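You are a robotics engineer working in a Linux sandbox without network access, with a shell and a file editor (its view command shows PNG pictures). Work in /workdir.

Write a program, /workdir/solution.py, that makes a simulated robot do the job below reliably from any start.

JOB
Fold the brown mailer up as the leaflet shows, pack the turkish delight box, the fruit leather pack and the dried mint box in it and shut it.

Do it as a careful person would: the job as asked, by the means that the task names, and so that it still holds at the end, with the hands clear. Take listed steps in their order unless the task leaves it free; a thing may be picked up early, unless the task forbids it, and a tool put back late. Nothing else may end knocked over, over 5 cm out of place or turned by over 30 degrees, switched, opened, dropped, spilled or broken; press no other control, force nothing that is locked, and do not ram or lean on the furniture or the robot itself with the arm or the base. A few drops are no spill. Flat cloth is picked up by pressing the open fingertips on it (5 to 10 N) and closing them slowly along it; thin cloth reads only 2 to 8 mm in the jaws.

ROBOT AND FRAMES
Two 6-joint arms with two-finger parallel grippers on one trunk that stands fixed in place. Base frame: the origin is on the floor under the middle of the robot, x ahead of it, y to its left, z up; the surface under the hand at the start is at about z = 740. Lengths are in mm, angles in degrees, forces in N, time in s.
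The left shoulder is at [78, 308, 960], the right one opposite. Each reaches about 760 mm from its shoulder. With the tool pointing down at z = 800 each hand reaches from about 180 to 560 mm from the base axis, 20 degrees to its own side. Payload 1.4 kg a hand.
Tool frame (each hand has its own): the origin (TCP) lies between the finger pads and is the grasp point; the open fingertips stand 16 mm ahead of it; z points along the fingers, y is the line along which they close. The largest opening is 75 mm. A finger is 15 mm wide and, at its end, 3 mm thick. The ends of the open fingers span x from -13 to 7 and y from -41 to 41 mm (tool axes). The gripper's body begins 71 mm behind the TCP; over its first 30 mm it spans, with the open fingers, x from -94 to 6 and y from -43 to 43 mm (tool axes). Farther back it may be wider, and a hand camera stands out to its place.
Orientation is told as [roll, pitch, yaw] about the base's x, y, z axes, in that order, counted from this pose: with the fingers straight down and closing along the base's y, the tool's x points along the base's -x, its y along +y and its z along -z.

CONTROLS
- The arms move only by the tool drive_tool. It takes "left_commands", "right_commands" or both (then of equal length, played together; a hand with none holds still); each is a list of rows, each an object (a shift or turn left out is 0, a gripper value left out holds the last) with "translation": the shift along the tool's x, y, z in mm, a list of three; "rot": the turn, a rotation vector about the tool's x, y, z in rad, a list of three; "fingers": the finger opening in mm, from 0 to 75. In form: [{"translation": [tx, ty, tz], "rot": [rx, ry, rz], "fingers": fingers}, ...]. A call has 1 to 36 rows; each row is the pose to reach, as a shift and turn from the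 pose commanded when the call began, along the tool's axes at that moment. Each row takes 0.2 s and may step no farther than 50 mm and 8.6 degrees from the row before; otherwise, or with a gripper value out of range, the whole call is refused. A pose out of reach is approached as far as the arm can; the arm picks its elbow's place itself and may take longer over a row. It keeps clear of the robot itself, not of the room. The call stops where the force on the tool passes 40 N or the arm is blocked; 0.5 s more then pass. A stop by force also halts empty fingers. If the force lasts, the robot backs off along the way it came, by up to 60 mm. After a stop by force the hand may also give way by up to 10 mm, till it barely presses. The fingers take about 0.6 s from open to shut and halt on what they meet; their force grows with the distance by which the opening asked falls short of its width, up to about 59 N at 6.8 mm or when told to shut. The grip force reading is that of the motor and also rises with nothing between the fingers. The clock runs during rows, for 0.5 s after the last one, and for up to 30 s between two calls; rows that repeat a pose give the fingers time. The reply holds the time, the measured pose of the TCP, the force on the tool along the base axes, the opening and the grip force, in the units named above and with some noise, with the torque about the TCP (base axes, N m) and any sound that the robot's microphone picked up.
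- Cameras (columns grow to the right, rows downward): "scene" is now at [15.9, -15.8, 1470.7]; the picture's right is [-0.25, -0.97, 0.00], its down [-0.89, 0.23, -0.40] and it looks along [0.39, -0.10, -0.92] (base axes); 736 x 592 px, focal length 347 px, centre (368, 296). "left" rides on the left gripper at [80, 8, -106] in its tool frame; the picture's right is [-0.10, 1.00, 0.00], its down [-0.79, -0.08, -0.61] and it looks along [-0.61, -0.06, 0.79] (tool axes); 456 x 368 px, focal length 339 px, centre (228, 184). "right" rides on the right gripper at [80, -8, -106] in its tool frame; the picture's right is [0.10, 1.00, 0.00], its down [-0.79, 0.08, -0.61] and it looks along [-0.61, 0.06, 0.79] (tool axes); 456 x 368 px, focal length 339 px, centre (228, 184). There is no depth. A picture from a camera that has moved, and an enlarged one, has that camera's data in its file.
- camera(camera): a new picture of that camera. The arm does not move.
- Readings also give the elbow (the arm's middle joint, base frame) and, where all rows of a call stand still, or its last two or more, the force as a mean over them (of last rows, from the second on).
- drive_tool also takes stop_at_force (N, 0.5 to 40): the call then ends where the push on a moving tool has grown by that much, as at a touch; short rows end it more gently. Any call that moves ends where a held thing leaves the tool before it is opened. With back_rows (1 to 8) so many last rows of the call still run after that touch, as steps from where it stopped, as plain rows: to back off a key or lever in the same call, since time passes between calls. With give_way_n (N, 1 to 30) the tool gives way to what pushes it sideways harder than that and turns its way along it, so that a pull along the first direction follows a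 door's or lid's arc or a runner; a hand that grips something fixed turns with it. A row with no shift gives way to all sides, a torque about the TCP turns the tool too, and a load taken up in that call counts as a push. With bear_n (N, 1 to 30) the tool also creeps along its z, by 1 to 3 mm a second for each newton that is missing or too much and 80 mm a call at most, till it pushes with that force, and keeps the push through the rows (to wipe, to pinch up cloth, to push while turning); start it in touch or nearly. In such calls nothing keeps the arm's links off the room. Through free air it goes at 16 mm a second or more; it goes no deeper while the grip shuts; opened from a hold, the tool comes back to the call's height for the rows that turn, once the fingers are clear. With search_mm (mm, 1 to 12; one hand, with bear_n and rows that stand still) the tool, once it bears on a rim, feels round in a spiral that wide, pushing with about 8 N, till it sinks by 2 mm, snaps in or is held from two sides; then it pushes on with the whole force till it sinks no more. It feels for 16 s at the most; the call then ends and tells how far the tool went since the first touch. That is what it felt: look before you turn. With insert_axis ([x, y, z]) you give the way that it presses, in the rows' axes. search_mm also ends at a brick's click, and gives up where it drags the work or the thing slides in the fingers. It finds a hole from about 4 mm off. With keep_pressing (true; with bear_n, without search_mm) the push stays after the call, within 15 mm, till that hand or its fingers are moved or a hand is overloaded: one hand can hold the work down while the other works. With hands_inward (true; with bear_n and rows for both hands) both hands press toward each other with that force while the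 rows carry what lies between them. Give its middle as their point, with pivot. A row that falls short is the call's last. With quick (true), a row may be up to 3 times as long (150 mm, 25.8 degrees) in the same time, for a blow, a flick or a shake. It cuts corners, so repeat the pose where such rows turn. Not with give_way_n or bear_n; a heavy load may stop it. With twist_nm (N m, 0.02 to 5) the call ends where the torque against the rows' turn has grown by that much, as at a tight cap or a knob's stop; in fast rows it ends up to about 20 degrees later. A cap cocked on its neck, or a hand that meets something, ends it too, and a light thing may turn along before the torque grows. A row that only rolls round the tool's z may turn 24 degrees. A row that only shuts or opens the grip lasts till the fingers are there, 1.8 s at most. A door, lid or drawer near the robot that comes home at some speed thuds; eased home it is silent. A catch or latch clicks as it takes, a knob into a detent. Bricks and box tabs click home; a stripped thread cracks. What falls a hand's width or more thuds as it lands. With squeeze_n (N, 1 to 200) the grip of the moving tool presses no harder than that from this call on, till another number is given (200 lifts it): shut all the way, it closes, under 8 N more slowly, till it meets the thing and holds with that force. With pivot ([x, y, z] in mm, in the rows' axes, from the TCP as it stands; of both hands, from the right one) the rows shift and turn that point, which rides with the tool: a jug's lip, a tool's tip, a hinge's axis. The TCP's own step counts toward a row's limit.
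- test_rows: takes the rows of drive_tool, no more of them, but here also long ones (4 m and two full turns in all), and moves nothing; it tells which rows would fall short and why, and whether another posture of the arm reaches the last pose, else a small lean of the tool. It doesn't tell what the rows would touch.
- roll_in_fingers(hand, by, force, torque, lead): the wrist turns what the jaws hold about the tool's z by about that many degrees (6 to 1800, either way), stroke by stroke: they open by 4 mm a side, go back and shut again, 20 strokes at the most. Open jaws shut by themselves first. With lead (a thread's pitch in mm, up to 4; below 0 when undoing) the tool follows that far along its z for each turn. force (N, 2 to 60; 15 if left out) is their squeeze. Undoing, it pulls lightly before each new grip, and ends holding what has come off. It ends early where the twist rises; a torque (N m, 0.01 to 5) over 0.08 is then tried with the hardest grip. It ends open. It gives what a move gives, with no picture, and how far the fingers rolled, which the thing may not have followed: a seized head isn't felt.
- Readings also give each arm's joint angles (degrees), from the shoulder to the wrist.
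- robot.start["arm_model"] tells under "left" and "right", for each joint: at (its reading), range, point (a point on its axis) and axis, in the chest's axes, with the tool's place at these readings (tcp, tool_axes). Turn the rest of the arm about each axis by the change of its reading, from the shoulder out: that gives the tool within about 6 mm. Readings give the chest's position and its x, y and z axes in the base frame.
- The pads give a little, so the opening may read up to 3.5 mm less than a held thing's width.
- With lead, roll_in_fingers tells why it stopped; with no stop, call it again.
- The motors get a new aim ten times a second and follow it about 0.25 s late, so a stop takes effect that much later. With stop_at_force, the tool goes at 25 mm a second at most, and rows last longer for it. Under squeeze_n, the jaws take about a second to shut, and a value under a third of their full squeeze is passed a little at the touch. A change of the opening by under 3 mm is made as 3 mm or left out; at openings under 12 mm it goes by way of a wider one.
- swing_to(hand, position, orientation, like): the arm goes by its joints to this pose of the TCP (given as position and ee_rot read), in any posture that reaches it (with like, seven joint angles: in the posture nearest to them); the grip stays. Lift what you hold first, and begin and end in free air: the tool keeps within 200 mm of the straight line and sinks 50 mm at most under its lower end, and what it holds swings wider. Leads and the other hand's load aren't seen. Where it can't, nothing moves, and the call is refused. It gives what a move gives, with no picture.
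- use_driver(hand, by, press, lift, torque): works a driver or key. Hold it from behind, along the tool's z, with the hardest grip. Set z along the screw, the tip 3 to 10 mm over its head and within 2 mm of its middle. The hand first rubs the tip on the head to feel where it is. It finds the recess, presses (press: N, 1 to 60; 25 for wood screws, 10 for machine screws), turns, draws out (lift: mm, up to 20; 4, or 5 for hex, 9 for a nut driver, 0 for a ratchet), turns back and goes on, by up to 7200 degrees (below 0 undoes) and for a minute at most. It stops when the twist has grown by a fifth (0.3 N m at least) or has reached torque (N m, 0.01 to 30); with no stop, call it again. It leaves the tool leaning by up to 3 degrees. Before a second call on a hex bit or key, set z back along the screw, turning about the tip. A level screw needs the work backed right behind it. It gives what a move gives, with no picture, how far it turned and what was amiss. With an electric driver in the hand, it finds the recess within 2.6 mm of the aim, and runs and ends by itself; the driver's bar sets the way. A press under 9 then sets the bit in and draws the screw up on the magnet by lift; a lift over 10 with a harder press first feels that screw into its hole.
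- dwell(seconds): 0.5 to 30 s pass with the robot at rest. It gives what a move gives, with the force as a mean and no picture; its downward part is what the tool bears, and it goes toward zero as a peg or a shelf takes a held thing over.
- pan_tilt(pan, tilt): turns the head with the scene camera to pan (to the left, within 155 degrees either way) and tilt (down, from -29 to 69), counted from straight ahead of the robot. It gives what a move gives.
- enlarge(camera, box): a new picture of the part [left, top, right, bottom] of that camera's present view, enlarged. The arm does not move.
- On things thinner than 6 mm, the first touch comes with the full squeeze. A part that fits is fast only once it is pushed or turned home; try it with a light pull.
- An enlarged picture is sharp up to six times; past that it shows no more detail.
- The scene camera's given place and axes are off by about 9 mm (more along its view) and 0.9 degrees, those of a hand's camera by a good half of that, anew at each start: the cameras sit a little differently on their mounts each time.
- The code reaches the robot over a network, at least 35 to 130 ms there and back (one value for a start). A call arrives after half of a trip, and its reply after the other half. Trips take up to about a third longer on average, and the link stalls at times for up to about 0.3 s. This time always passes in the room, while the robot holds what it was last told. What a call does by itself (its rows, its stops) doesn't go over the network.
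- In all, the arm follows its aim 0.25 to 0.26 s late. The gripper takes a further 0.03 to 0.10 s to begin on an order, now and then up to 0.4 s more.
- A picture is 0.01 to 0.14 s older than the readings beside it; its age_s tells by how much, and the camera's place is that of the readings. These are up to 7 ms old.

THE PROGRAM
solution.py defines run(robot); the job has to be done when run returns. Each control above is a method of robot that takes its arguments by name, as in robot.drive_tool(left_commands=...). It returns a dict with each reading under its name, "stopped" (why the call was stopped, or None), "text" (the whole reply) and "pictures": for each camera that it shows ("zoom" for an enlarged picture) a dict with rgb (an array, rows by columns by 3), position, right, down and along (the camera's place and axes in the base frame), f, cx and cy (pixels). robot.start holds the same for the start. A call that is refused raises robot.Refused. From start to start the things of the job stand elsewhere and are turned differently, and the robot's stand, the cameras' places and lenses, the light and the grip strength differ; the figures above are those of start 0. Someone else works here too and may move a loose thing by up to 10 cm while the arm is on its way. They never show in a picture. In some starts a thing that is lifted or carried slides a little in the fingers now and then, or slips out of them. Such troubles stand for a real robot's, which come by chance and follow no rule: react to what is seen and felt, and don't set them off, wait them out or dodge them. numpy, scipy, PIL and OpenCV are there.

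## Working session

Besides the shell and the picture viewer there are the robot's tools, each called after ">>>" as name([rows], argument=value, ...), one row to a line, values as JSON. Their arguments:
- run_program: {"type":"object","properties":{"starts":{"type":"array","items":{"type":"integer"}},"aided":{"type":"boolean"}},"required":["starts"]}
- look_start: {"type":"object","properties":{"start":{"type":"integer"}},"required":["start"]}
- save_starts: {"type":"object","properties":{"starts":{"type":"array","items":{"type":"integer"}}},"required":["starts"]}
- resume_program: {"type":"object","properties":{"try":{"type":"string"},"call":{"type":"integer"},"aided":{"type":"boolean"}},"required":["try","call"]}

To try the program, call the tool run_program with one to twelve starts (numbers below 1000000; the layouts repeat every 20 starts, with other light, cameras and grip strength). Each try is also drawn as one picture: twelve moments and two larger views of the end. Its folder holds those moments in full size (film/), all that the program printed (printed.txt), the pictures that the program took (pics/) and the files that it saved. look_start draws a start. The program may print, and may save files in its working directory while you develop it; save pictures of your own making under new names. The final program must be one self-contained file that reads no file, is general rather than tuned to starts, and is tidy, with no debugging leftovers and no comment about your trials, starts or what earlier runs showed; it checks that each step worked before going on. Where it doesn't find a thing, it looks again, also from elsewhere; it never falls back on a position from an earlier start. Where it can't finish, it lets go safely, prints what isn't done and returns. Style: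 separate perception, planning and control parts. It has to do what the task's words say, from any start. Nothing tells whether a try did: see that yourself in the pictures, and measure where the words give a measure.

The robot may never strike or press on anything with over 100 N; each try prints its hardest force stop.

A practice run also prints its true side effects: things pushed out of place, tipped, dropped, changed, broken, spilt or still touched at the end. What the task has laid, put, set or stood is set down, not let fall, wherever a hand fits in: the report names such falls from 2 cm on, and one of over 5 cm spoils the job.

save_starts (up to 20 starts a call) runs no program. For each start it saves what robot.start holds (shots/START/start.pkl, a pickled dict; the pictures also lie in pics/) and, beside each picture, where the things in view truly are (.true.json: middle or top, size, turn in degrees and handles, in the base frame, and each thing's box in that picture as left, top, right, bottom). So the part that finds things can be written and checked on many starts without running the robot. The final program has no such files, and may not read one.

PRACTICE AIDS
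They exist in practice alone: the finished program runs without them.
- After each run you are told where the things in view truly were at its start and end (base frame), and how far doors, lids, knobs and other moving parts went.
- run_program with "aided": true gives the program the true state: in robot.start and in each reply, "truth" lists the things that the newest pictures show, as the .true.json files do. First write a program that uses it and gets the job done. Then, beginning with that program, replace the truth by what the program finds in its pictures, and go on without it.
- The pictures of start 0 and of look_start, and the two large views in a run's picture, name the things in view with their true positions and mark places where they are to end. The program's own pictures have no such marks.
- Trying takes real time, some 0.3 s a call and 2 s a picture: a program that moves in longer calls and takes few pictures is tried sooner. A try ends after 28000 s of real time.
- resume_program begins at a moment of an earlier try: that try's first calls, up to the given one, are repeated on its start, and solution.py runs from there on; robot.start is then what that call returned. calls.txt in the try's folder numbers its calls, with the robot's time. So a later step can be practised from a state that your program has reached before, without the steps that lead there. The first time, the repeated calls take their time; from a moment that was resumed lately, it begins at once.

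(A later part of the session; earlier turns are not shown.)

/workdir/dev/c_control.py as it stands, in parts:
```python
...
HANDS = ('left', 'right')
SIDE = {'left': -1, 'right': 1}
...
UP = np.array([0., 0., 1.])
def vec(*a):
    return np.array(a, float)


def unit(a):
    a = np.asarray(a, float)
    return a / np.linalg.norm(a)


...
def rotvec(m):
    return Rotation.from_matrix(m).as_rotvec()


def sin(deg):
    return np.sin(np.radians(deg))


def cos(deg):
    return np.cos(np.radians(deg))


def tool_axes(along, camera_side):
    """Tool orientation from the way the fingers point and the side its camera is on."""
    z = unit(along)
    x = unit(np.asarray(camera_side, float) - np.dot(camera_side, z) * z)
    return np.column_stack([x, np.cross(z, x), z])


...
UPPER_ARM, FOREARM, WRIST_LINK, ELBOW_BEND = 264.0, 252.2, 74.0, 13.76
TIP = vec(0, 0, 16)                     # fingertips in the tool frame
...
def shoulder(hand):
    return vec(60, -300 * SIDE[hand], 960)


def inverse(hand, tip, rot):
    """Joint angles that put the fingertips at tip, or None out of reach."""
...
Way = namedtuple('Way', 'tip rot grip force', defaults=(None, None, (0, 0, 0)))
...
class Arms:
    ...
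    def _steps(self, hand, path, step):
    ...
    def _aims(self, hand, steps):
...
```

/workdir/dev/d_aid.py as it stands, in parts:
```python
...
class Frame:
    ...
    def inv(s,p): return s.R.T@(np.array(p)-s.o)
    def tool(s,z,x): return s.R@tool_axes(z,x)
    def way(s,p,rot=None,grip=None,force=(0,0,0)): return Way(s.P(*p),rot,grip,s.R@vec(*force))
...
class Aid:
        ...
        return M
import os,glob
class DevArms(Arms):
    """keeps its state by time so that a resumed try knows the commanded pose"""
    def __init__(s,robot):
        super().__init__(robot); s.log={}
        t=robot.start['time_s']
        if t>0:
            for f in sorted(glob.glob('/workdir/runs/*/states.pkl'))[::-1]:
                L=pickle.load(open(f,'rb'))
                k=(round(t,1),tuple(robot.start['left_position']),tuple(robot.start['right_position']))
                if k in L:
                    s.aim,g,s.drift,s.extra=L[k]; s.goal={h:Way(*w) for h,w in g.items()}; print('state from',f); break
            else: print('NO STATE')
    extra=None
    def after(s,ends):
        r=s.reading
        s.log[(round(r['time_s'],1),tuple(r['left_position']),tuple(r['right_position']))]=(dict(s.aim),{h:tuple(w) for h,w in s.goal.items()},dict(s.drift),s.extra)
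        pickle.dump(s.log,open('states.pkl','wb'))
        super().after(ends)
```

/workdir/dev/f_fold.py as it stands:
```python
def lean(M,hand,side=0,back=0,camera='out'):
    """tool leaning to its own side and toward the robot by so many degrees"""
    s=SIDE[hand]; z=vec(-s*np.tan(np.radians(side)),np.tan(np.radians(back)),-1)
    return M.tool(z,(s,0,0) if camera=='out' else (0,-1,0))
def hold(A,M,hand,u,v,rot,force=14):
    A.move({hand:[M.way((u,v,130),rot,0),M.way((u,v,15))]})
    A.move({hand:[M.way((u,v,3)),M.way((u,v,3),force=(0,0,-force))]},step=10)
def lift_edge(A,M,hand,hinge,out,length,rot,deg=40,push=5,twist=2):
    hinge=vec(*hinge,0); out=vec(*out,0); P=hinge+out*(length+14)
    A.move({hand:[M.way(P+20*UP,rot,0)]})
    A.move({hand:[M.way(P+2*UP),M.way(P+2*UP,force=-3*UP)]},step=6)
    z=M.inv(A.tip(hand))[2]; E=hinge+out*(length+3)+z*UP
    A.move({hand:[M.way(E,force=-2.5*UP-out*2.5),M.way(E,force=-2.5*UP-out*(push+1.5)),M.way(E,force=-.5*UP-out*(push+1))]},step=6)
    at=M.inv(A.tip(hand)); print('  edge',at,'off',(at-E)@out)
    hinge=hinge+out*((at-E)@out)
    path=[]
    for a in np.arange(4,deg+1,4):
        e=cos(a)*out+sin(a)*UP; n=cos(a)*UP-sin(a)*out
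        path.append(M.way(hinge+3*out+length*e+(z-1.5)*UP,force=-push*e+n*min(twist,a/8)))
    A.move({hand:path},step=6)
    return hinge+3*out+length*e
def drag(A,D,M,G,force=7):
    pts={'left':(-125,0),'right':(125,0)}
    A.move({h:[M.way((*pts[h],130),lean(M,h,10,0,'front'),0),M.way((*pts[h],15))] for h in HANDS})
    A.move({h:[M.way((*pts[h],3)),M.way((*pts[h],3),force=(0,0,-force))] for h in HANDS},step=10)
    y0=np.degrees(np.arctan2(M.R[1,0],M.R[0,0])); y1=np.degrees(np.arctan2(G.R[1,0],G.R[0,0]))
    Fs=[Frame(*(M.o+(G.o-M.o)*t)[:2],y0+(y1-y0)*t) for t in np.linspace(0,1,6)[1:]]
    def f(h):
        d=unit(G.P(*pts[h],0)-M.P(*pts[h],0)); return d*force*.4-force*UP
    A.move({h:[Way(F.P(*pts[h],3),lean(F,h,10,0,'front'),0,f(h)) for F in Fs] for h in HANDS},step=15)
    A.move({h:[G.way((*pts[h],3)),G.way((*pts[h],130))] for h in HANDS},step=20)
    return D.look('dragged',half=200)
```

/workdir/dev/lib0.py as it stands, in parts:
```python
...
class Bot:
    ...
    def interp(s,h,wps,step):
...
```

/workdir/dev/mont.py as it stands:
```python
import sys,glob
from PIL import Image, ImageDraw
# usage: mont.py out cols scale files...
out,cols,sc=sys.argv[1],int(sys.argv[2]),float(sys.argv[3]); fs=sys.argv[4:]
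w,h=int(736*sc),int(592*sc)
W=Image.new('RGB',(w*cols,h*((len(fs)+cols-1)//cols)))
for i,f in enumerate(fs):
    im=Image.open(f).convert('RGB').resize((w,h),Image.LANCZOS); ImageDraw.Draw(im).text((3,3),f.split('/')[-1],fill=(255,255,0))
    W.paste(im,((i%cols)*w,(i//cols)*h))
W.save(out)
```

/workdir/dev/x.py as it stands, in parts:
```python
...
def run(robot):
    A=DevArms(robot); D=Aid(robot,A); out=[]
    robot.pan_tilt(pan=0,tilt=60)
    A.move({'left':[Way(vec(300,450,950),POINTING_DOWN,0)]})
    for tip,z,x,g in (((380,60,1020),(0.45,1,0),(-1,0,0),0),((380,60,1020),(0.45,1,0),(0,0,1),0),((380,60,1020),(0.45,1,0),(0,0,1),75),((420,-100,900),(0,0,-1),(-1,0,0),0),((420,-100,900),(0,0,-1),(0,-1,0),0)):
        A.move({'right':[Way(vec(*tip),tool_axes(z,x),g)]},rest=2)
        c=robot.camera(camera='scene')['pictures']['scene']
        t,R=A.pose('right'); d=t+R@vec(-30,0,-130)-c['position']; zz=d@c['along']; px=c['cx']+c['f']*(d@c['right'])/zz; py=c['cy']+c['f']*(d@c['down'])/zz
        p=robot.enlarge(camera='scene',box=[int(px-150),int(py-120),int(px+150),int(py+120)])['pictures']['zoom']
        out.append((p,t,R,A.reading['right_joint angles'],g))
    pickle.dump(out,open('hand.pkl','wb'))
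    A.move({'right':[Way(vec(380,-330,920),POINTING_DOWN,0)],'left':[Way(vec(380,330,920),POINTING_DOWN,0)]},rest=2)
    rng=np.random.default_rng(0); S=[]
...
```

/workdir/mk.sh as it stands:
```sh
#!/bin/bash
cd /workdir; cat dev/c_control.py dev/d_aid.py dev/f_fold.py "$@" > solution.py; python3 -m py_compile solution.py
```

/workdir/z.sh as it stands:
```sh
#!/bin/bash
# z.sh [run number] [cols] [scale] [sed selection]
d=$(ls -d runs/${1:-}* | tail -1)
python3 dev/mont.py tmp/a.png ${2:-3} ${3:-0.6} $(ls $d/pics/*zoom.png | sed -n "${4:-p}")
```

>>> run_program(starts=[7])

```text
start 7: the program crashed; ended at 7 s after 5 calls; force stops 0; side effects: none; picture: runs/015_start7/film.png
truly, at the start (base frame, mm): brown mailer middle [322.0, -32.0, 741.0], turned -76.0 degrees; turkish delight box middle [512.0, 265.0, 751.0], turned 23.0 degrees; brown mailer inside top [326.0, -31.0, 743.0], turned -76.0 degrees; fruit leather pack middle [563.0, 176.0, 749.0], turned 8.0 degrees; dried mint box middle [366.0, 329.0, 749.0], turned 113.0 degrees; brown mailer right outer wall middle [352.0, -155.0, 741.0], turned to -0.0 degrees (shut 90.0, open 0.0); brown mailer front wall middle [236.0, -53.0, 741.0], turned to 0.0 degrees (shut 90.0, open 0.0); brown mailer back wall middle [409.0, -11.0, 741.0], turned to -0.0 degrees (shut 90.0, open 0.0); brown mailer right front ear middle [265.0, -165.0, 741.0], turned to -0.0 degrees (shut 90.0, open 0.0); brown mailer right back ear middle [435.0, -123.0, 741.0], turned to 0.0 degrees (shut 90.0, open 0.0); brown mailer right wall top middle [361.0, -189.0, 741.0], turned to 0.0 degrees (shut 90.0, open 0.0); brown mailer right inner wall middle [369.0, -224.0, 741.0], turned to 0.0 degrees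 (shut 90.0, open 0.0); brown mailer left outer wall middle [293.0, 90.0, 741.0], turned to -0.0 degrees (shut 90.0, open 0.0); brown mailer left inner wall middle [276.0, 159.0, 741.0], turned to 0.0 degrees (shut 90.0, open 0.0); brown mailer left front ear middle [210.0, 59.0, 741.0], turned to -0.0 degrees (shut 90.0, open 0.0); brown mailer left back ear middle [380.0, 100.0, 741.0], turned to 0.0 degrees (shut 90.0, open 0.0)
truly, at the end (base frame, mm): brown mailer middle [322.0, -32.0, 741.0], turned -76.0 degrees; turkish delight box middle [512.0, 265.0, 751.0], turned 23.0 degrees; brown mailer inside top [326.0, -31.0, 743.0], turned -76.0 degrees; fruit leather pack middle [563.0, 176.0, 749.0], turned 8.0 degrees; dried mint box middle [366.0, 329.0, 749.0], turned 113.0 degrees; brown mailer left back ear middle [380.0, 100.0, 741.0], turned to 0.0 degrees (shut 90.0, open 0.0); brown mailer back wall middle [409.0, -11.0, 741.0], turned to -0.0 degrees (shut 90.0, open 0.0); brown mailer left outer wall middle [293.0, 90.0, 741.0], turned to -0.0 degrees (shut 90.0, open 0.0); brown mailer left lid wing middle [469.0, 113.0, 741.0], turned to 0.0 degrees (shut 90.0, open 0.0); brown mailer left wall top middle [284.0, 125.0, 741.0], turned to 0.0 degrees (shut 90.0, open 0.0); brown mailer lid middle [494.0, 10.0, 741.0], turned to -0.0 degrees (shut 90.0, open 0.0); brown mailer left inner wall middle [276.0, 159.0, 741.0], turned to 0.0 degrees (shut 90.0, open 0.0); brown mailer left front ear middle [210.0, 59.0, 741.0], turned to -0.0 degrees (shut 90.0, open 0.0); brown mailer front wall middle [236.0, -53.0, 741.0], turned to 0.0 degrees (shut 90.0, open 0.0); brown mailer right back ear middle [435.0, -123.0, 741.0], turned to 0.0 degrees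 (shut 90.0, open 0.0); brown mailer right outer wall middle [352.0, -155.0, 741.0], turned to -0.0 degrees (shut 90.0, open 0.0)
truly, parts that move: brown mailer right outer wall turns from 90 (shut) to 0 (open) degrees: -0 at the start, -0 to -0 on the way, -0 at the end; brown mailer front wall turns from 90 (shut) to 0 (open) degrees: 0 at the start, 0 to 0 on the way, 0 at the end; brown mailer back wall turns from 90 (shut) to 0 (open) degrees: -0 at the start, -0 to -0 on the way, -0 at the end; brown mailer right front ear turns from 90 (shut) to 0 (open) degrees: -0 at the start, -0 to -0 on the way, -0 at the end; brown mailer right back ear turns from 90 (shut) to 0 (open) degrees: 0 at the start, 0 to 0 on the way, 0 at the end; brown mailer right wall top turns from 90 (shut) to 0 (open) degrees: 0 at the start, 0 to 0 on the way, 0 at the end; brown mailer right inner wall turns from 90 (shut) to 0 (open) degrees: 0 at the start, 0 to 0 on the way, 0 at the end; brown mailer left outer wall turns from 90 (shut) to 0 (open) degrees: -0 at the start, -0 to -0 on the way, -0 at the end
Traceback (most recent call last):
  File "solution.py", line 306, in run
    A.move({'right':[Way(vec(*tip),tool_axes(z,x),g)]},rest=2)
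    ~~~~~~^^^^^^^^^^^^^^^^^^^^^^^^^^^^^^^^^^^^^^^^^^^^^^^^^^^^
  File "solution.py", line 195, in move
    aims = {hand: self._aims(hand, self._steps(hand, path, step)) for hand, path in paths.items()}
                  ~~~~~~~~~~^^^^^^^^^^^^^^^^^^^^^^^^^^^^^^^^^^^^^
  File "solution.py", line 181, in _aims
    q = inverse(hand, way.tip, reachable(hand, way.tip, way.rot))
                               ~~~~~~~~~^^^^^^^^^^^^^^^^^^^^^^^^
  File "solution.py", line 114, in reachable
    raise Failure('a place is out of reach of the %s hand: %s' % (hand, np.round(tip)))
<run_path>.Failure: a place is out of reach of the right hand: [ 380.   60. 1020.]
```

```bash
cd /workdir && sed -i 's/(0.45,1,0),(0,0,1),0)/(0.45,1,0),(0,0,-1),0)/; s/(0.45,1,0),(0,0,1),75)/(0.45,1,0),(0,0,-1),75)/' dev/x.py && ./mk.sh dev/x.py && python3 - <<'E'
exec(open('dev/c_control.py').read())
for tip,z,x in (((380,60,1020),(0.45,1,0),(-1,0,0)),((380,60,1020),(0.45,1,0),(0,0,-1)),((420,-100,900),(0,0,-1),(-1,0,0)),((420,-100,900),(0,0,-1),(0,-1,0))):
    print(inverse('right',vec(*tip),tool_axes(z,x)).round())
E
```

```text
[ 32.  17. 136. -63.  56.  90.]
[ 38.   5. 138. -53.  63.   0.]
[26. 43. 61. 77. 90. 26.]
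[ 34.  38.  68.  74.  90. -56.]
```

>>> run_program(starts=[7], aided=true)

```text
start 7: the program ran to its end; ended at 78 s after 518 calls; force stops 0; side effects: none; picture: runs/016_start7/film.png
truly, at the start (base frame, mm): brown mailer middle [322.0, -32.0, 741.0], turned -76.0 degrees; turkish delight box middle [512.0, 265.0, 751.0], turned 23.0 degrees; brown mailer inside top [326.0, -31.0, 743.0], turned -76.0 degrees; fruit leather pack middle [563.0, 176.0, 749.0], turned 8.0 degrees; dried mint box middle [366.0, 329.0, 749.0], turned 113.0 degrees; brown mailer right outer wall middle [352.0, -155.0, 741.0], turned to -0.0 degrees (shut 90.0, open 0.0); brown mailer front wall middle [236.0, -53.0, 741.0], turned to 0.0 degrees (shut 90.0, open 0.0); brown mailer back wall middle [409.0, -11.0, 741.0], turned to -0.0 degrees (shut 90.0, open 0.0); brown mailer right front ear middle [265.0, -165.0, 741.0], turned to -0.0 degrees (shut 90.0, open 0.0); brown mailer right back ear middle [435.0, -123.0, 741.0], turned to 0.0 degrees (shut 90.0, open 0.0); brown mailer right wall top middle [361.0, -189.0, 741.0], turned to 0.0 degrees (shut 90.0, open 0.0); brown mailer right inner wall middle [369.0, -224.0, 741.0], turned to 0.0 degrees (shut 90.0, open 0.0); brown mailer left outer wall middle [293.0, 90.0, 741.0], turned to -0.0 degrees (shut 90.0, open 0.0); brown mailer left inner wall middle [276.0, 159.0, 741.0], turned to 0.0 degrees (shut 90.0, open 0.0); brown mailer left front ear middle [210.0, 59.0, 741.0], turned to -0.0 degrees (shut 90.0, open 0.0); brown mailer left back ear middle [380.0, 100.0, 741.0], turned to 0.0 degrees (shut 90.0, open 0.0)
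truly, at the end (base frame, mm): brown mailer middle [322.0, -32.0, 741.0], turned -76.0 degrees; turkish delight box middle [512.0, 265.0, 751.0], turned 23.0 degrees; brown mailer inside top [326.0, -31.0, 743.0], turned -76.0 degrees; fruit leather pack middle [563.0, 176.0, 749.0], turned 8.0 degrees; dried mint box middle [366.0, 329.0, 749.0], turned 113.0 degrees; brown mailer right inner wall middle [369.0, -224.0, 741.0], turned to 0.0 degrees (shut 90.0, open 0.0); brown mailer right wall top middle [361.0, -189.0, 741.0], turned to 0.0 degrees (shut 90.0, open 0.0); brown mailer right outer wall middle [352.0, -155.0, 741.0], turned to -0.0 degrees (shut 90.0, open 0.0); brown mailer left inner wall middle [276.0, 159.0, 741.0], turned to 0.0 degrees (shut 90.0, open 0.0); brown mailer right front ear middle [265.0, -165.0, 741.0], turned to -0.0 degrees (shut 90.0, open 0.0); brown mailer right back ear middle [435.0, -123.0, 741.0], turned to 0.0 degrees (shut 90.0, open 0.0); brown mailer left wall top middle [284.0, 125.0, 741.0], turned to 0.0 degrees (shut 90.0, open 0.0); brown mailer left back ear middle [380.0, 100.0, 741.0], turned to 0.0 degrees (shut 90.0, open 0.0); brown mailer left lid wing middle [469.0, 113.0, 741.0], turned to 0.0 degrees (shut 90.0, open 0.0); brown mailer left outer wall middle [293.0, 90.0, 741.0], turned to -0.0 degrees (shut 90.0, open 0.0); brown mailer right lid wing middle [519.0, -93.0, 741.0], turned to 0.0 degrees (shut 90.0, open 0.0)
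truly, parts that move: brown mailer right outer wall turns from 90 (shut) to 0 (open) degrees: -0 at the start, -0 to -0 on the way, -0 at the end; brown mailer front wall turns from 90 (shut) to 0 (open) degrees: 0 at the start, 0 to 0 on the way, 0 at the end; brown mailer back wall turns from 90 (shut) to 0 (open) degrees: -0 at the start, -0 to -0 on the way, -0 at the end; brown mailer right front ear turns from 90 (shut) to 0 (open) degrees: -0 at the start, -0 to -0 on the way, -0 at the end; brown mailer right back ear turns from 90 (shut) to 0 (open) degrees: 0 at the start, 0 to 0 on the way, 0 at the end; brown mailer right wall top turns from 90 (shut) to 0 (open) degrees: 0 at the start, 0 to 0 on the way, 0 at the end; brown mailer right inner wall turns from 90 (shut) to 0 (open) degrees: 0 at the start, 0 to 0 on the way, 0 at the end; brown mailer left outer wall turns from 90 (shut) to 0 (open) degrees: -0 at the start, -0 to -0 on the way, -0 at the end
every row is in reach
every row is in reach
every row is in reach
```

```bash
cd /workdir && ./z.sh 016 3 0.7 && python3 - <<'E'
import pickle,re,collections
S=pickle.load(open('runs/016_start7/probe.pkl','rb'))
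c=collections.Counter(re.sub(r'[-\d.]+','N',t)[:150] for _,t in S)
for k,v in c.most_common(8): print(v,k)
print([t for _,t in S if 'other arm' in t][0][:900])
E
```

```text
381 every row is in reach
93 left hand would fall short: row N (row N: the arm would meet the other arm; short by N mm and N degrees; another posture of the arm reaches the last p
21 right hand would fall short: row N (row N: the arm would meet the other arm; short by N mm and N degrees; another posture of the arm reaches the last 
3 left hand would fall short: row N, N, N, N, N, N, N, N, N, N, N, N, N, N, N, N, N, N, N, N, N, N, N, N, N, N, N, N, N, N, N, N, N, N, N, N (row N: the
1 left hand would fall short: row N, N, N, N, N (row N: the arm would meet the other arm; short by N mm and N degrees; another posture of the arm reache
1 right hand would fall short: row N (row N: joint N at its end (N is at the shoulder); short by N mm and N degrees; another posture of the arm reaches 
left hand would fall short: row 36 (row 36: the arm would meet the other arm; short by 4.0 mm and 0.0 degrees; another posture of the arm reaches the last pose)
```

View /workdir/tmp/a.png

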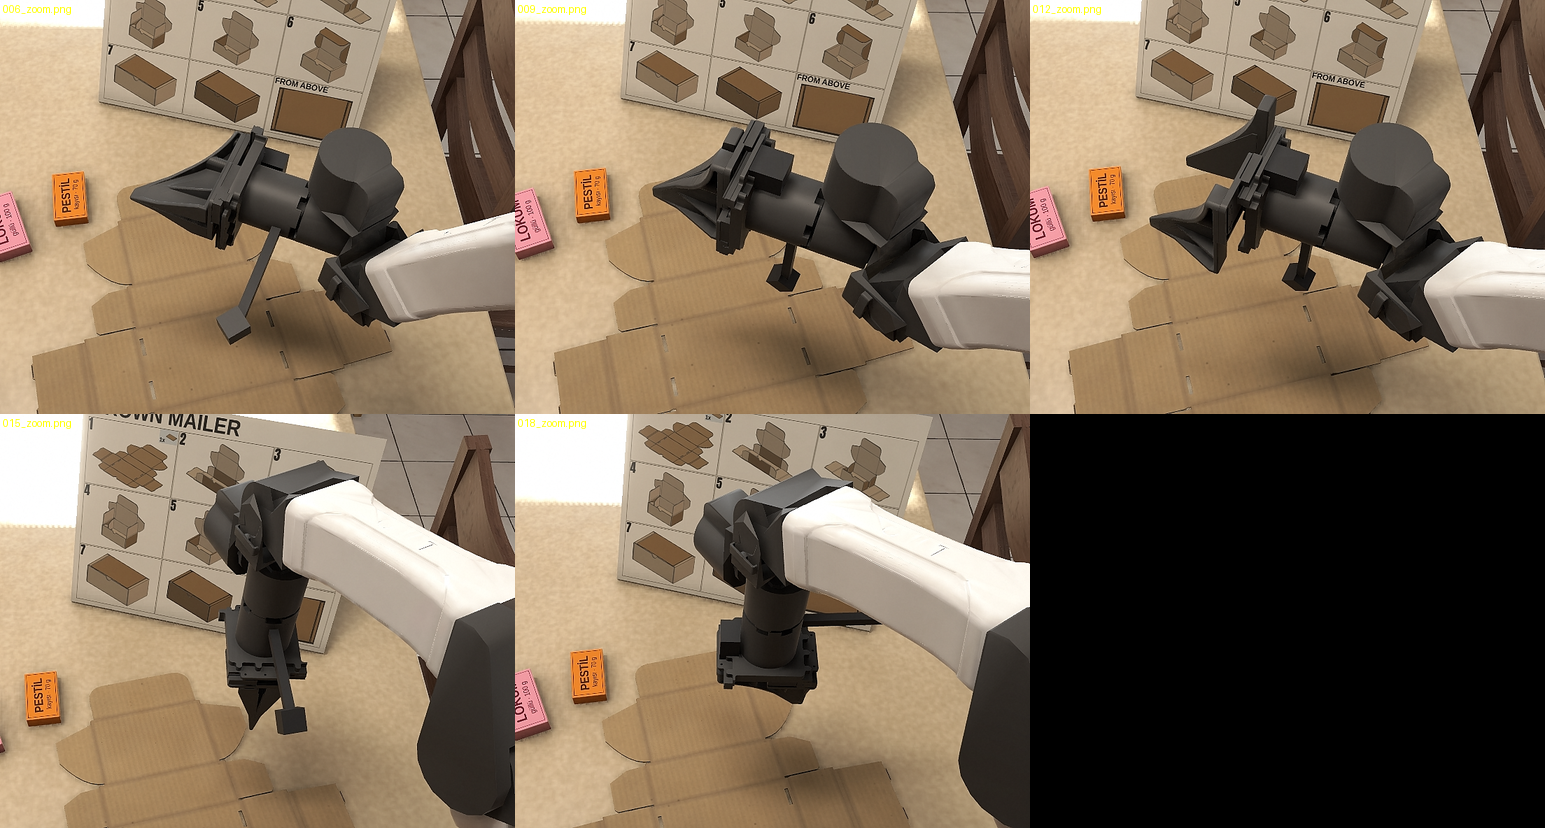

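```bash
cd /workdir && cat > dev/shape.py <<'E'
exec(open('/workdir/dev/c_control.py').read())
from scipy.spatial import cKDTree
def _box(x0,x1,y0,y1,z0,z1,d=8):
    g=[np.linspace(a,b,max(2,int((b-a)/d)+1)) for a,b in ((x0,x1),(y0,y1),(z0,z1))]
    P=np.stack(np.meshgrid(*g,indexing='ij'),-1).reshape(-1,3)
    k=(P[:,0]==x0)|(P[:,0]==x1)|(P[:,1]==y0)|(P[:,1]==y1)|(P[:,2]==z0)|(P[:,2]==z1)
    return P[k]
def _cyl(a,b,r,d=9):
    L=np.linalg.norm(b-a); e=(b-a)/L; p=unit(np.cross(e,[.3,.5,.81])); q=np.cross(e,p); out=[]
    for t in np.linspace(0,L,int(L/d)+2):
        for rr in ((r,r*.6,r*.2) if t in (0,L) else (r,)):
            an=np.linspace(0,2*np.pi,max(3,int(2*np.pi*rr/d)),endpoint=False)
            out.append(a+t*e+rr*(np.outer(np.cos(an),p)+np.outer(np.sin(an),q)))
    return np.vstack(out)
def fingers(grip=0):
    out=[]
    for z in np.r_[np.arange(16,-20,-3),np.arange(-20,-72,-6)]:
        d=16-z; x0=np.interp(d,[0,10,30,87],[-5,-11,-28,-84]); th=np.interp(d,[0,40,87],[3,13,38])
        for x in np.linspace(x0,6,max(3,int((6-x0)/5))):
            for s in (-1,1):
                out+=[(x,s*(grip/2+th),z)]+([(x,s*grip/2,z)] if grip else [])
        for y in np.linspace(0,th,max(2,int(th/5)+1))[:-1]:
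            for s in (-1,1): out+=[(x0,s*(grip/2+y),z),(6,s*(grip/2+y),z)]
    return np.array(out)
PLATE=_box(-94,6,-43,43,-92,-71); CYL=_cyl(vec(-44,0,-92),vec(-44,0,-195),29)
def parts(hand,tip,rot,grip=0):
    s=SIDE[hand]; q=inverse(hand,tip,rot); tcp=tip-rot@TIP; T=lambda P: tcp+P@rot.T
    out,across=vec(cos(s*q[0]),sin(s*q[0]),0),vec(-sin(s*q[0]),cos(s*q[0]),0)
    link=lambda d: sin(d)*out+cos(d)*UP
    elbow=shoulder(hand)+20*out+UPPER_ARM*link(q[1]); pitch=elbow+FOREARM*link(q[1]+q[2]-ELBOW_BEND); last=link(q[1]+q[2]+q[3]); wrist=pitch+WRIST_LINK*last; x0=np.cross(across,last)
    cy=-8*s
    return {'fing':T(fingers(grip)),'plate':T(PLATE),'cyl':T(CYL),'cam':T(np.vstack([_box(72,98,cy-13,cy+13,-128,-102),_cyl(vec(-15,cy,-130),vec(80,cy,-118),6)])),
      'j5':_cyl(wrist-25*x0,wrist-80*x0,31),'j4':_cyl(pitch-35*across,pitch+35*across,33),'fore':_cyl(pitch,elbow,32,14)}
def gap(a,b):
    best=(1e9,)
    for n,P in a.items():
        t=cKDTree(P)
        for m,Q in b.items():
            d=t.query(Q,distance_upper_bound=min(best[0],200))[0].min()
            if d<best[0]: best=(d,n,m)
    return best
E
cat > tmp/t.py <<'E'
exec(open('/workdir/dev/shape.py').read())
import pickle,re,collections
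S=pickle.load(open('runs/016_start7/probe.pkl','rb')); B=collections.defaultdict(list); F=[]
for P,t in S:
    m=re.search(r'row (\d+): the arm would meet the other arm; short by ([\d.]+)',t)
    if m:
        k=int(m.group(1))
        if k<3: continue
        f=(k-1.5)/35
        g=gap(*[parts(h,P[h][0]+f*(P[h][1]-P[h][0]),P[h][2]) for h in HANDS]); B[tuple(sorted(g[1:]))].append(round(g[0]))
    elif 'every' in t:
        g=gap(*[parts(h,P[h][1],P[h][2]) for h in HANDS]); F.append((round(min(g[0],200)),)+g[1:])
for k,v in B.items(): print(k,sorted(v))
print(sorted(F)[:25])
E
python3 tmp/t.py
```

```text
('plate', 'plate') [1, 3, 3, 5, 5, 6, 7, 10, 10, 12, 13, 14, 14, 15, 17]
('j5', 'plate') [1, 1, 3, 3, 4, 7, 7, 10, 14, 16]
('cam', 'cyl') [1, 2, 2, 2, 3, 9]
('cam', 'cam') [1, 3, 3, 6]
('fing', 'plate') [1, 1, 1, 1, 1, 1, 1, 1, 1, 1, 1, 1, 2, 2, 2, 3, 9, 20]
('j4', 'j5') [9, 17, 23, 26, 28]
('cam', 'j5') [1, 1, 2, 4, 6, 6, 7, 7, 8, 14, 17]
('j5', 'j5') [10, 10, 11, 11, 11, 11, 12, 13, 13, 13, 13, 13, 15]
('fore', 'j5') [6]
('cam', 'plate') [1, 1, 1, 1, 2, 2, 5, 7, 11, 20]
('j4', 'j4') [7, 16]
('cyl', 'plate') [1, 1, 1, 3]
('fing', 'fing') [1, 1, 3]
('cam', 'fing') [1, 1, 2]
('cyl', 'j5') [10, 13, 13, 13, 16, 16, 16, 17]
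('fore', 'j4') [21, 38]
[(0, 'cam', 'plate'), (0, 'cam', 'plate'), (0, 'cyl', 'cyl'), (0, 'cyl', 'fing'), (0, 'cyl', 'fing'), (0, 'cyl', 'plate'), (0, 'fing', 'fing'), (0, 'fing', 'fing'), (0, 'fing', 'fing'), (0, 'fing', 'fing'), (0, 'fing', 'fing'), (0, 'fing', 'fing'), (0, 'fore', 'j4'), (0, 'j4', 'fore'), (0, 'j4', 'j4'), (0, 'j5', 'cyl'), (0, 'j5', 'fore'), (0, 'j5', 'fore'), (0, 'plate', 'cyl'), (0, 'plate', 'cyl'), (0, 'plate', 'fing'), (0, 'plate', 'fing'), (0, 'plate', 'fing'), (0, 'plate', 'fing'), (0, 'plate', 'fing')]
```

```bash
cd /workdir && cat > tmp/t.py <<'E'
exec(open('/workdir/dev/shape.py').read())
import pickle,re,collections
S=pickle.load(open('runs/016_start7/probe.pkl','rb')); F=[]
for i,(P,t) in enumerate(S):
    g=gap(*[parts(h,P[h][1],P[h][2]) for h in HANDS])
    F.append((min(g[0],200),'every' in t,i))
F=np.array(F)
for a,b in ((0,2),(2,5),(5,10),(10,15),(15,20),(20,30),(30,50),(50,300)):
    k=(F[:,0]>=a)&(F[:,0]<b); print(a,b,k.sum(),F[k,1].sum())
print(F[(F[:,0]<2)&(F[:,1]>0),2][:60])
print(F[(F[:,0]<2)&(F[:,1]==0),2][:60])
E
python3 tmp/t.py
```

```text
0 2 336 236.0
2 5 51 39.0
5 10 18 15.0
10 15 13 12.0
15 20 15 13.0
20 30 27 26.0
30 50 21 21.0
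50 300 19 19.0
[  1.   4.   6.  11.  13.  14.  21.  24.  27.  28.  30.  32.  33.  34.
  36.  38.  42.  43.  44.  45.  46.  47.  50.  51.  53.  54.  55.  56.
  57.  58.  60.  61.  64.  65.  68.  69.  70.  71.  74.  76.  79.  80.
  83.  85.  90.  92.  94.  95.  97. 104. 105. 106. 108. 111. 112. 114.
 116. 117. 119. 120.]
[  3.   5.  12.  15.  19.  20.  23.  26.  31.  35.  37.  39.  48.  49.
  59.  62.  66.  67.  78.  81.  89.  96.  99. 100. 102. 103. 107. 127.
 128. 140. 143. 146. 156. 160. 162. 163. 165. 181. 182. 186. 199. 200.
 208. 217. 220. 221. 227. 236. 240. 242. 251. 253. 263. 269. 270. 275.
 285. 287. 303. 306.]
```

```bash
cd /workdir && cat > dev/fake.py <<'E'
"""dry run of solution.py: reach, arm-arm gap (on commanded poses), plate and table clearance"""
import sys,pickle,copy
exec(open('/workdir/dev/shape.py').read())
src=open('/workdir/solution.py').read(); G={}
exec(compile(src,'solution.py','exec'),G)
X0=[float(a) for a in sys.argv[1:4]] or [390,-50,-88]
st=pickle.load(open('/workdir/shots/7/start.pkl','rb'))
class Robot:
    start=st
    class Refused(Exception): pass
    def drive_tool(s,**k): return dict(st)
    def dwell(s,**k): return dict(st)
class FakeArms(G['Arms']):
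    n=0; extra=None
    def pose(s,h):
        if h in getattr(s,'goal',{}): w=s.goal[h]; return w.tip,G['reachable'](h,w.tip,w.rot)
        return super().pose(h)
    def push(s,h): return s.goal[h].force
    def width(s,h): return s.goal[h].grip if h in s.goal else 75
    def after(s,ends): pass
    def move(s,paths,step=35,rest=0,**o):
        aims={h:s._aims(h,s._steps(h,p,step)) for h,p in paths.items()}; n=max(len(a) for a in aims.values()); worst=(1e9,); pl=(1e9,); tb=(1e9,)
        for i in sorted(set(list(range(0,n,3))+[n-1])):
            cur={h:(aims[h][min(i,len(aims[h])-1)] if h in aims else (*s.aim[h],s.goal[h])) for h in HANDS}
            P={h:parts(h,c[0],c[1],c[2].grip) for h,c in cur.items()}
            g=gap(P['left'],P['right'])
            if len(g)>1: worst=min(worst,(g[0]-(20 if 'fore' in g or 'j4' in g else 0),*g[1:],i))
            for h in aims:
                for k,Q in P[h].items():
                    if k!='fore': pl=min(pl,(np.hypot(np.maximum(Q[:,0]-150,0),np.maximum(abs(Q[:,2]-885)-15,0)).min(),h,k,i))
                w=cur[h][2]
                for k,Q in parts(h,w.tip,G['reachable'](h,w.tip,w.rot),w.grip).items():
                    if k!='fing': tb=min(tb,(Q[:,2].min()-740,h,k,i))
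        s.n+=1; f=sys._getframe(1); msg=[]
        if worst[0]<25: msg.append(f'ARMS {worst[0]:.0f} {worst[1:]}/{n}')
        if pl[0]<25: msg.append(f'PLATE {pl[0]:.0f} {pl[1:]}/{n}')
        if tb[0]<12: msg.append(f'TABLE {tb[0]:.0f} {tb[1:]}/{n}')
        for h,a in aims.items():
            le=max(np.degrees(np.linalg.norm(rotvec(w.rot.T@G['reachable'](h,w.tip,w.rot)))) for _,_,w,_ in a)
            if le>1: msg.append(f'{h} leans {le:.0f}')
        if msg: print(f'move {s.n} {f.f_code.co_name}:{f.f_lineno}',*msg)
        return super().move(paths,step,rest,**o)
class FakeAid:
    def __init__(s,r,a): s.M=G['Frame'](*X0); s.T={t['name']:t for t in __import__('json').load(open('/workdir/shots/7/pics/000_scene.true.json'))}
    def frame(s): return s.M
    def look(s,*a,**k): return s.M
G['DevArms']=FakeArms; G['Aid']=FakeAid; G['print']=lambda *a,**k:None
G['run'](Robot()); print('dry run done')
E
python3 - <<'E'
s=open('/workdir/dev/d_aid.py').read()
a=s.index("            for f in sorted(glob"); b=s.index("    extra=None")
s=s[:a]+'''            k=(tuple(robot.start['left_position']),tuple(robot.start['right_position']))
            L=pickle.loads(base64.b64decode(STATES)); j=min(L,key=lambda j:abs(j[0]-t)+np.abs(np.array(j[1:])-k).sum())
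            s.aim,g,s.drift,s.extra=L[j]; s.goal={h:Way(*w) for h,w in g.items()}; print('state',j[0],t,np.abs(np.array(j[1:])-k).max().round(2))
'''+s[b:]
s=s.replace('import os,glob','import base64')
open('/workdir/dev/d_aid.py','w').write(s)
E
cat > mk.sh <<'E'
#!/bin/bash
# mk.sh file [try number, call] : builds solution.py, with the arm state of that moment
cd /workdir; cat dev/c_control.py dev/d_aid.py dev/f_fold.py "$1" > solution.py
if [ -n "$2" ]; then python3 - "$2" "$3" >> solution.py <<'P'
import sys,glob,pickle,base64
d=glob.glob(f'/workdir/runs/{sys.argv[1]}_*')[0]
t=float([l.split()[1] for l in open(d+'/calls.txt') if l.split()[0]==sys.argv[2]][0])
L=pickle.load(open(d+'/states.pkl','rb')); j=max((k for k in L if k[0]<=t+.06),key=lambda k:k[0])
print('STATES=',base64.b64encode(pickle.dumps({j:L[j]})))
P
fi
python3 -m py_compile solution.py
E
cat > dev/x.py <<'E'
def front_wall(A,D,M):
    h='right'; u=25
    RL=M.tool((1,-.5,-1),(-.5,-1,0)); R=lean(M,h,0,0)
    A.move({'left':[M.way((0,35,130),RL,0)],h:[M.way((u,-140,130),R,0)]})
    hold(A,M,'left',0,35,RL)
    p=lift_edge(A,M,h,(u,-56.5),(0,-1),65,R,44,push=5,twist=2); D.look('lift',hands=[h])
    u=60; R=lean(M,h,20,8)
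    A.move({h:[M.way((25,-125,45)),M.way((u,-137,30),R),M.way((u,-135,6))]},step=15); D.look('free',hands=[h])
    E=lambda a: (u,-56.5-65*cos(a)-5,max(6,65*sin(a)-14))
    F=lambda a,c,t: (0,c*cos(a)+t*sin(a),-c*sin(a)+t*cos(a))
    A.move({h:[M.way(E(18)),M.way(E(18),force=F(18,4,0))]+[M.way(E(a),force=F(a,3,1)) for a in (25,30,40,50)]},step=6); D.look(50,hands=[h])
    A.move({h:[M.way(E(a),force=F(a,2,1.5)) for a in (60,70,80)]},step=6); D.look(80,hands=[h])
    W=lambda a,r=50: (u,-56.5-r*cos(a)-5*sin(a),1.5+r*sin(a)-3*cos(a))
    for a in (90,105,120):
        A.move({h:[M.way(W(a),force=F(a,1,2))]},step=6); D.look(a,hands=[h])
    A.move({h:[M.way(W(120),force=(0,1,-4))]},step=6)
    A.move({'left':[M.way((0,35,3)),M.way((-50,50,90)),M.way((-150,50,130))]},step=20); D.look('alone',hands=[h])
    A.move({h:[M.way(W(a),force=(0,0,-4)) for a in (130,140,150)]},step=6); D.look(150,hands=[h])
    A.move({h:[M.way(W(a),force=(0,0,-4)) for a in (160,170)]},step=6); D.look(170,hands=[h])
    A.move({h:[M.way(W(a),force=(0,0,-2)) for a in (160,140,120,100)]+[M.way(W(70)),M.way((u,-100,130))]},step=8); M=D.look('rest',hands=[h])
    hold(A,M,'left',-20,30,RL)
    A.move({h:[M.way((u,-40,130)),M.way((u,-40,50))]})
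    for a in (60,30,5):
        A.move({h:[M.way((u,-56.5-47*cos(x)+4*sin(x),4+47*sin(x)),force=vec(0,-sin(x),-cos(x))*2) for x in range(90,a-1,-10)]},step=8); D.look(f'back {a}',hands=[h])
        A.move({h:[M.way((u,-56.5-47*cos(x)+4*sin(x),4+47*sin(x))) for x in range(a,111,10)]},step=12); D.look('rest',hands=[h])
def run(robot):
    A=DevArms(robot); D=Aid(robot,A); M=D.frame()
    front_wall(A,D,M)
E
./mk.sh dev/x.py 013 4; time python3 dev/fake.py 385 -51 -85
```

```text
Traceback (most recent call last):
  File "/workdir/dev/fake.py", line 48, in <module>
    G['run'](Robot()); print('dry run done')
    ~~~~~~~~^^^^^^^^^
  File "solution.py", line 323, in run
    A=DevArms(robot); D=Aid(robot,A); M=D.frame()
                        ~~~^^^^^^^^^
  File "/workdir/dev/fake.py", line 44, in __init__
    def __init__(s,r,a): s.M=G['Frame'](*X0); s.T={t['name']:t for t in __import__('json').load(open('/workdir/shots/7/pics/000_scene.true.json'))}
                                                   ~^^^^^^^^
TypeError: string indices must be integers, not 'str'

real	0m0.318s
user	0m0.484s
sys	0m0.023s
```

```bash
cd /workdir && head -c 400 shots/7/pics/000_scene.true.json; echo; python3 - <<'E'
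s=open('/workdir/dev/fake.py').read()
s=s.replace("__import__('json').load(open('/workdir/shots/7/pics/000_scene.true.json'))}","__import__('json').load(open('/workdir/shots/7/pics/000_scene.true.json'))['things']}")
open('/workdir/dev/fake.py','w').write(s)
E
time python3 dev/fake.py 385 -51 -85
```

```text
{"time_s": 0.0, "things": [{"name": "brown mailer", "centre": [322.0, -32.0, 741.0], "size": [186.0, 113.0, 3.0], "yaw": -76.0, "tilt": 0, "foot_top_z": [740.0, 743.0], "box": [366, 312, 456, 367]}, {"name": "turkish delight box", "centre": [512.0, 265.0, 751.0], "size": [100.0, 52.0, 22.0], "yaw": 23.0, "tilt": 0, "foot_top_z": [740.0, 762.0], "box": [286, 229, 314, 269]}, {"name": "brown mailer 
dry run done
real	0m1.652s
user	0m1.825s
sys	0m0.023s
```

>>> resume_program(try="013_start7", call=4, aided=true)

```text
start 7: the program ran to its end; ended at 74 s after 45 calls; force stops 0; side effects: parcel is still touched; picture: runs/017_start7/film.png
truly, at the start (base frame, mm): brown mailer middle [322.0, -32.0, 741.0], turned -76.0 degrees; turkish delight box middle [512.0, 265.0, 751.0], turned 23.0 degrees; brown mailer inside top [326.0, -31.0, 743.0], turned -76.0 degrees; fruit leather pack middle [563.0, 176.0, 749.0], turned 8.0 degrees; dried mint box middle [366.0, 329.0, 749.0], turned 113.0 degrees; brown mailer right outer wall middle [352.0, -155.0, 741.0], turned to -0.0 degrees (shut 90.0, open 0.0); brown mailer front wall middle [236.0, -53.0, 741.0], turned to 0.0 degrees (shut 90.0, open 0.0); brown mailer back wall middle [409.0, -11.0, 741.0], turned to -0.0 degrees (shut 90.0, open 0.0); brown mailer right front ear middle [265.0, -165.0, 741.0], turned to -0.0 degrees (shut 90.0, open 0.0); brown mailer right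 back ear middle [435.0, -123.0, 741.0], turned to 0.0 degrees (shut 90.0, open 0.0); brown mailer right wall top middle [361.0, -189.0, 741.0], turned to 0.0 degrees (shut 90.0, open 0.0); brown mailer right inner wall middle [369.0, -224.0, 741.0], turned to 0.0 degrees (shut 90.0, open 0.0); brown mailer left outer wall middle [293.0, 90.0, 741.0], turned to -0.0 degrees (shut 90.0, open 0.0); brown mailer left inner wall middle [276.0, 159.0, 741.0], turned to 0.0 degrees (shut 90.0, open 0.0); brown mailer left front ear middle [210.0, 59.0, 741.0], turned to -0.0 degrees (shut 90.0, open 0.0); brown mailer left back ear middle [380.0, 100.0, 741.0], turned to 0.0 degrees (shut 90.0, open 0.0)
truly, at the end (base frame, mm): brown mailer middle [389.0, -50.0, 741.0], turned -85.0 degrees; turkish delight box middle [512.0, 265.0, 751.0], turned 23.0 degrees; brown mailer inside top [393.0, -50.0, 743.0], turned -85.0 degrees; fruit leather pack middle [563.0, 176.0, 749.0], turned 8.0 degrees; dried mint box middle [366.0, 329.0, 749.0], turned 113.0 degrees; brown mailer back wall middle [478.0, -41.0, 741.0], turned to 0.0 degrees (shut 90.0, open 0.0); brown mailer right front ear middle [313.0, -173.0, 742.0], turned to 0.0 degrees (shut 90.0, open 0.0); brown mailer right outer wall middle [402.0, -175.0, 742.0], turned to 0.0 degrees (shut 90.0, open 0.0); brown mailer left back ear middle [466.0, 73.0, 742.0], turned to 0.0 degrees (shut 90.0, open 0.0); brown mailer front wall middle [301.0, -58.0, 742.0], turned to 0.1 degrees (shut 90.0, open 0.0); brown mailer left outer wall middle [377.0, 75.0, 742.0], turned to 0.0 degrees (shut 90.0, open 0.0); brown mailer right wall top middle [405.0, -211.0, 742.0], turned to 0.1 degrees (shut 90.0, open 0.0);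 brown mailer left wall top middle [374.0, 111.0, 742.0], turned to 0.1 degrees (shut 90.0, open 0.0); brown mailer lid middle [565.0, -33.0, 741.0], turned to -0.0 degrees (shut 90.0, open 0.0); brown mailer left front ear middle [291.0, 56.0, 742.0], turned to 0.0 degrees (shut 90.0, open 0.0); brown mailer right inner wall middle [408.0, -246.0, 742.0], turned to 0.0 degrees (shut 90.0, open 0.0)
truly, parts that move: brown mailer right outer wall turns from 90 (shut) to 0 (open) degrees: -0 at the start, -0 to -0 on the way, 0 at the end; brown mailer front wall turns from 90 (shut) to 0 (open) degrees: 0 at the start, 0 to 0.4 on the way, 0.1 at the end; brown mailer back wall turns from 90 (shut) to 0 (open) degrees: -0 at the start, -0 to -0 on the way, 0 at the end; brown mailer right front ear turns from 90 (shut) to 0 (open) degrees: -0 at the start, -0 to -0 on the way, 0 at the end; brown mailer right back ear turns from 90 (shut) to 0 (open) degrees: 0 at the start, 0 to 0 on the way, 0 at the end; brown mailer right wall top turns from 90 (shut) to 0 (open) degrees: 0 at the start, 0 to 0.1 on the way, 0.1 at the end; brown mailer right inner wall turns from 90 (shut) to 0 (open) degrees: 0 at the start, 0 to 0 on the way, 0 at the end; brown mailer left outer wall turns from 90 (shut) to 0 (open) degrees: -0 at the start, -0 to -0 on the way, 0 at the end
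state 9.4 9.4 0.2
  edge [  25.9 -116.8    2.5] off -7.669617784855475
[lift]  | [389.0, -50.0, 741.0] -85.0 0 | r:[ 15.8 -70.1  50.6] e[-9.9 32.5  5.6] F[ 0.  -0.1 -0.5]
[free]  | [389.0, -50.0, 741.0] -85.0 0 | r:[  62.9 -142.1    3.4] e[ 2.3 -3.  -2.6] F[ 0.7 -0.7  4.1]
[50]  | [389.0, -50.0, 741.0] -85.0 0 | r:[ 56.9 -89.1  43.8] e[-3.8 18.2  8. ] F[-0.5  1.1 -3.5]
[80]  | [389.0, -50.0, 741.0] -85.0 0 | r:[ 61.3 -68.2  49.7] e[ 0.6  8.7 -0.4] F[ 0.3 -0.2  1.3]
[90]  | [389.0, -50.0, 741.0] -85.0 0 | r:[ 58.7 -53.8  54.1] e[-2.  11.7  2.6] F[-0.1  0.5 -0.5]
[105]  | [389.0, -50.0, 741.0] -85.0 0 | r:[ 60.7 -43.2  50.2] e[ 0.   9.3 -0.4] F[ 0.2 -0.1  0.7]
[120]  | [389.0, -50.0, 741.0] -85.0 0 | r:[ 61.3 -35.1  44.4] e[ 0.7  4.8 -1.9] F[ 0.1 -0.   0.4]
[alone]  | [389.0, -50.0, 741.0] -85.0 0 | r:[ 64.7 -42.2  39.7] e[ 4.1 -2.3 -6.6] F[ 0.1 -0.1  0.1]
[150]  | [389.0, -50.0, 741.0] -85.0 0 | r:[ 67.2 -29.9  19.1] e[  6.5 -10.1 -10. ] F[ 0.1 -0.2  0.3]
[170]  | [389.0, -50.0, 741.0] -85.0 0 | r:[ 66.9 -22.6   5.3] e[  6.2 -10.4  -7.8] F[-0.3  0.4 -1.6]
[rest]  | [389.0, -50.0, 741.0] -85.0 0 | r:[  58.5 -103.6  132.3] e[-2.2  0.5  2.3] F[-0.2  0.2 -1.2]
[back 60]  | [389.0, -50.0, 741.0] -85.0 0 | r:[ 65.  -92.8  39.9] e[  5.  -16.3  -4.8] F[-0.1 -0.1 -0.3]
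[rest]  | [389.0, -50.0, 741.0] -85.0 0 | r:[ 60.8 -38.   47.3] e[ 0.8 -1.3 -0.9] F[-0.1  0.3 -0.2]
[back 30]  | [389.0, -50.0, 741.0] -85.0 0 | r:[  66.6 -109.7   19.4] e[  6.6 -14.5  -8.1] F[ 0.1 -0.6  3. ]
[rest]  | [389.0, -50.0, 741.0] -85.0 0 | r:[ 59.5 -37.9  48. ] e[-0.5 -1.3 -0.2] F[-0.1  0.7 -1.1]
[back 5]  | [389.0, -50.0, 741.0] -85.0 0 | r:[  66.1 -112.4    6.1] e[  6.1 -10.3  -6.1] F[-0.3 -0.4  2. ]
[rest]  | [389.0, -50.0, 741.0] -85.0 0 | r:[ 60.4 -42.3  46.9] e[ 0.4 -1.8 -2.5] F[ 0.4 -0.1  1.4]
```

```bash
cd /workdir && python3 - <<'E'
s=open('/workdir/dev/f_fold.py').read()
a=s.index('def lift_edge'); c=s.index('def drag')
s=s[:a]+'''def padway(M,rot,grip,out):
    """ways for the end of the finger that lies toward out"""
    y=M.R.T@rot[:,1]; off=y*np.sign(y@out)*grip/2
    return (lambda p,force=(0,0,0): M.way(np.array(p)-off,rot,grip,force)),off
def lift_edge(A,M,hand,hinge,out,length,rot,deg=40,push=5,twist=2,grip=60,D=None):
    hinge=vec(*hinge,0); out=vec(*out,0); P=hinge+out*(length+12); W,off=padway(M,rot,grip,out)
    A.move({hand:[W(P+20*UP)]})
    A.move({hand:[W(P+2*UP),W(P+2*UP,-3*UP)]},step=6)
    at=M.inv(A.tip(hand))+off; z=at[2]; print('  down',at,M.R.T@A.push(hand)); E=hinge+out*length+z*UP
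    A.move({hand:[W(E,-2*UP-out*2.5),W(E,-2*UP-out*(push+1.5)),W(E,-.5*UP-out*(push+1))]},step=6)
    at=M.inv(A.tip(hand))+off; print('  edge',at,'off',(at-E)@out,M.R.T@A.push(hand))
    hinge=hinge+out*((at-E)@out)
    path=[]
    for a in np.arange(4,deg+1,4):
        e=cos(a)*out+sin(a)*UP; n=cos(a)*UP-sin(a)*out
        path.append(W(hinge+length*e+(z-1.5)*UP,-push*e+n*min(twist,a/8)))
        if D and a%12==0:
            A.move({hand:path},step=6); path=[]; D.look(a,hands=[hand])
    if path: A.move({hand:path},step=6)
    return hinge+length*e
'''+s[c:]
open('/workdir/dev/f_fold.py','w').write(s)
E
cat > dev/x.py <<'E'
def front_wall(A,D,M):
    h='right'; u=25
    RL=M.tool((1,-.5,-1),(-.5,-1,0)); R=lean(M,h,0,10)
    A.move({'left':[M.way((0,40,130),RL,0)],h:[M.way((u,-110,130),R,0)]})
    hold(A,M,'left',0,40,RL)
    p=lift_edge(A,M,h,(u,-56.5),(0,-1),65,R,60,push=5,twist=2,D=D)
def run(robot):
    A=DevArms(robot); D=Aid(robot,A); M=D.frame()
    front_wall(A,D,M)
E
./mk.sh dev/x.py 013 4; python3 dev/fake.py 385 -51 -85
```

```text
dry run done
```

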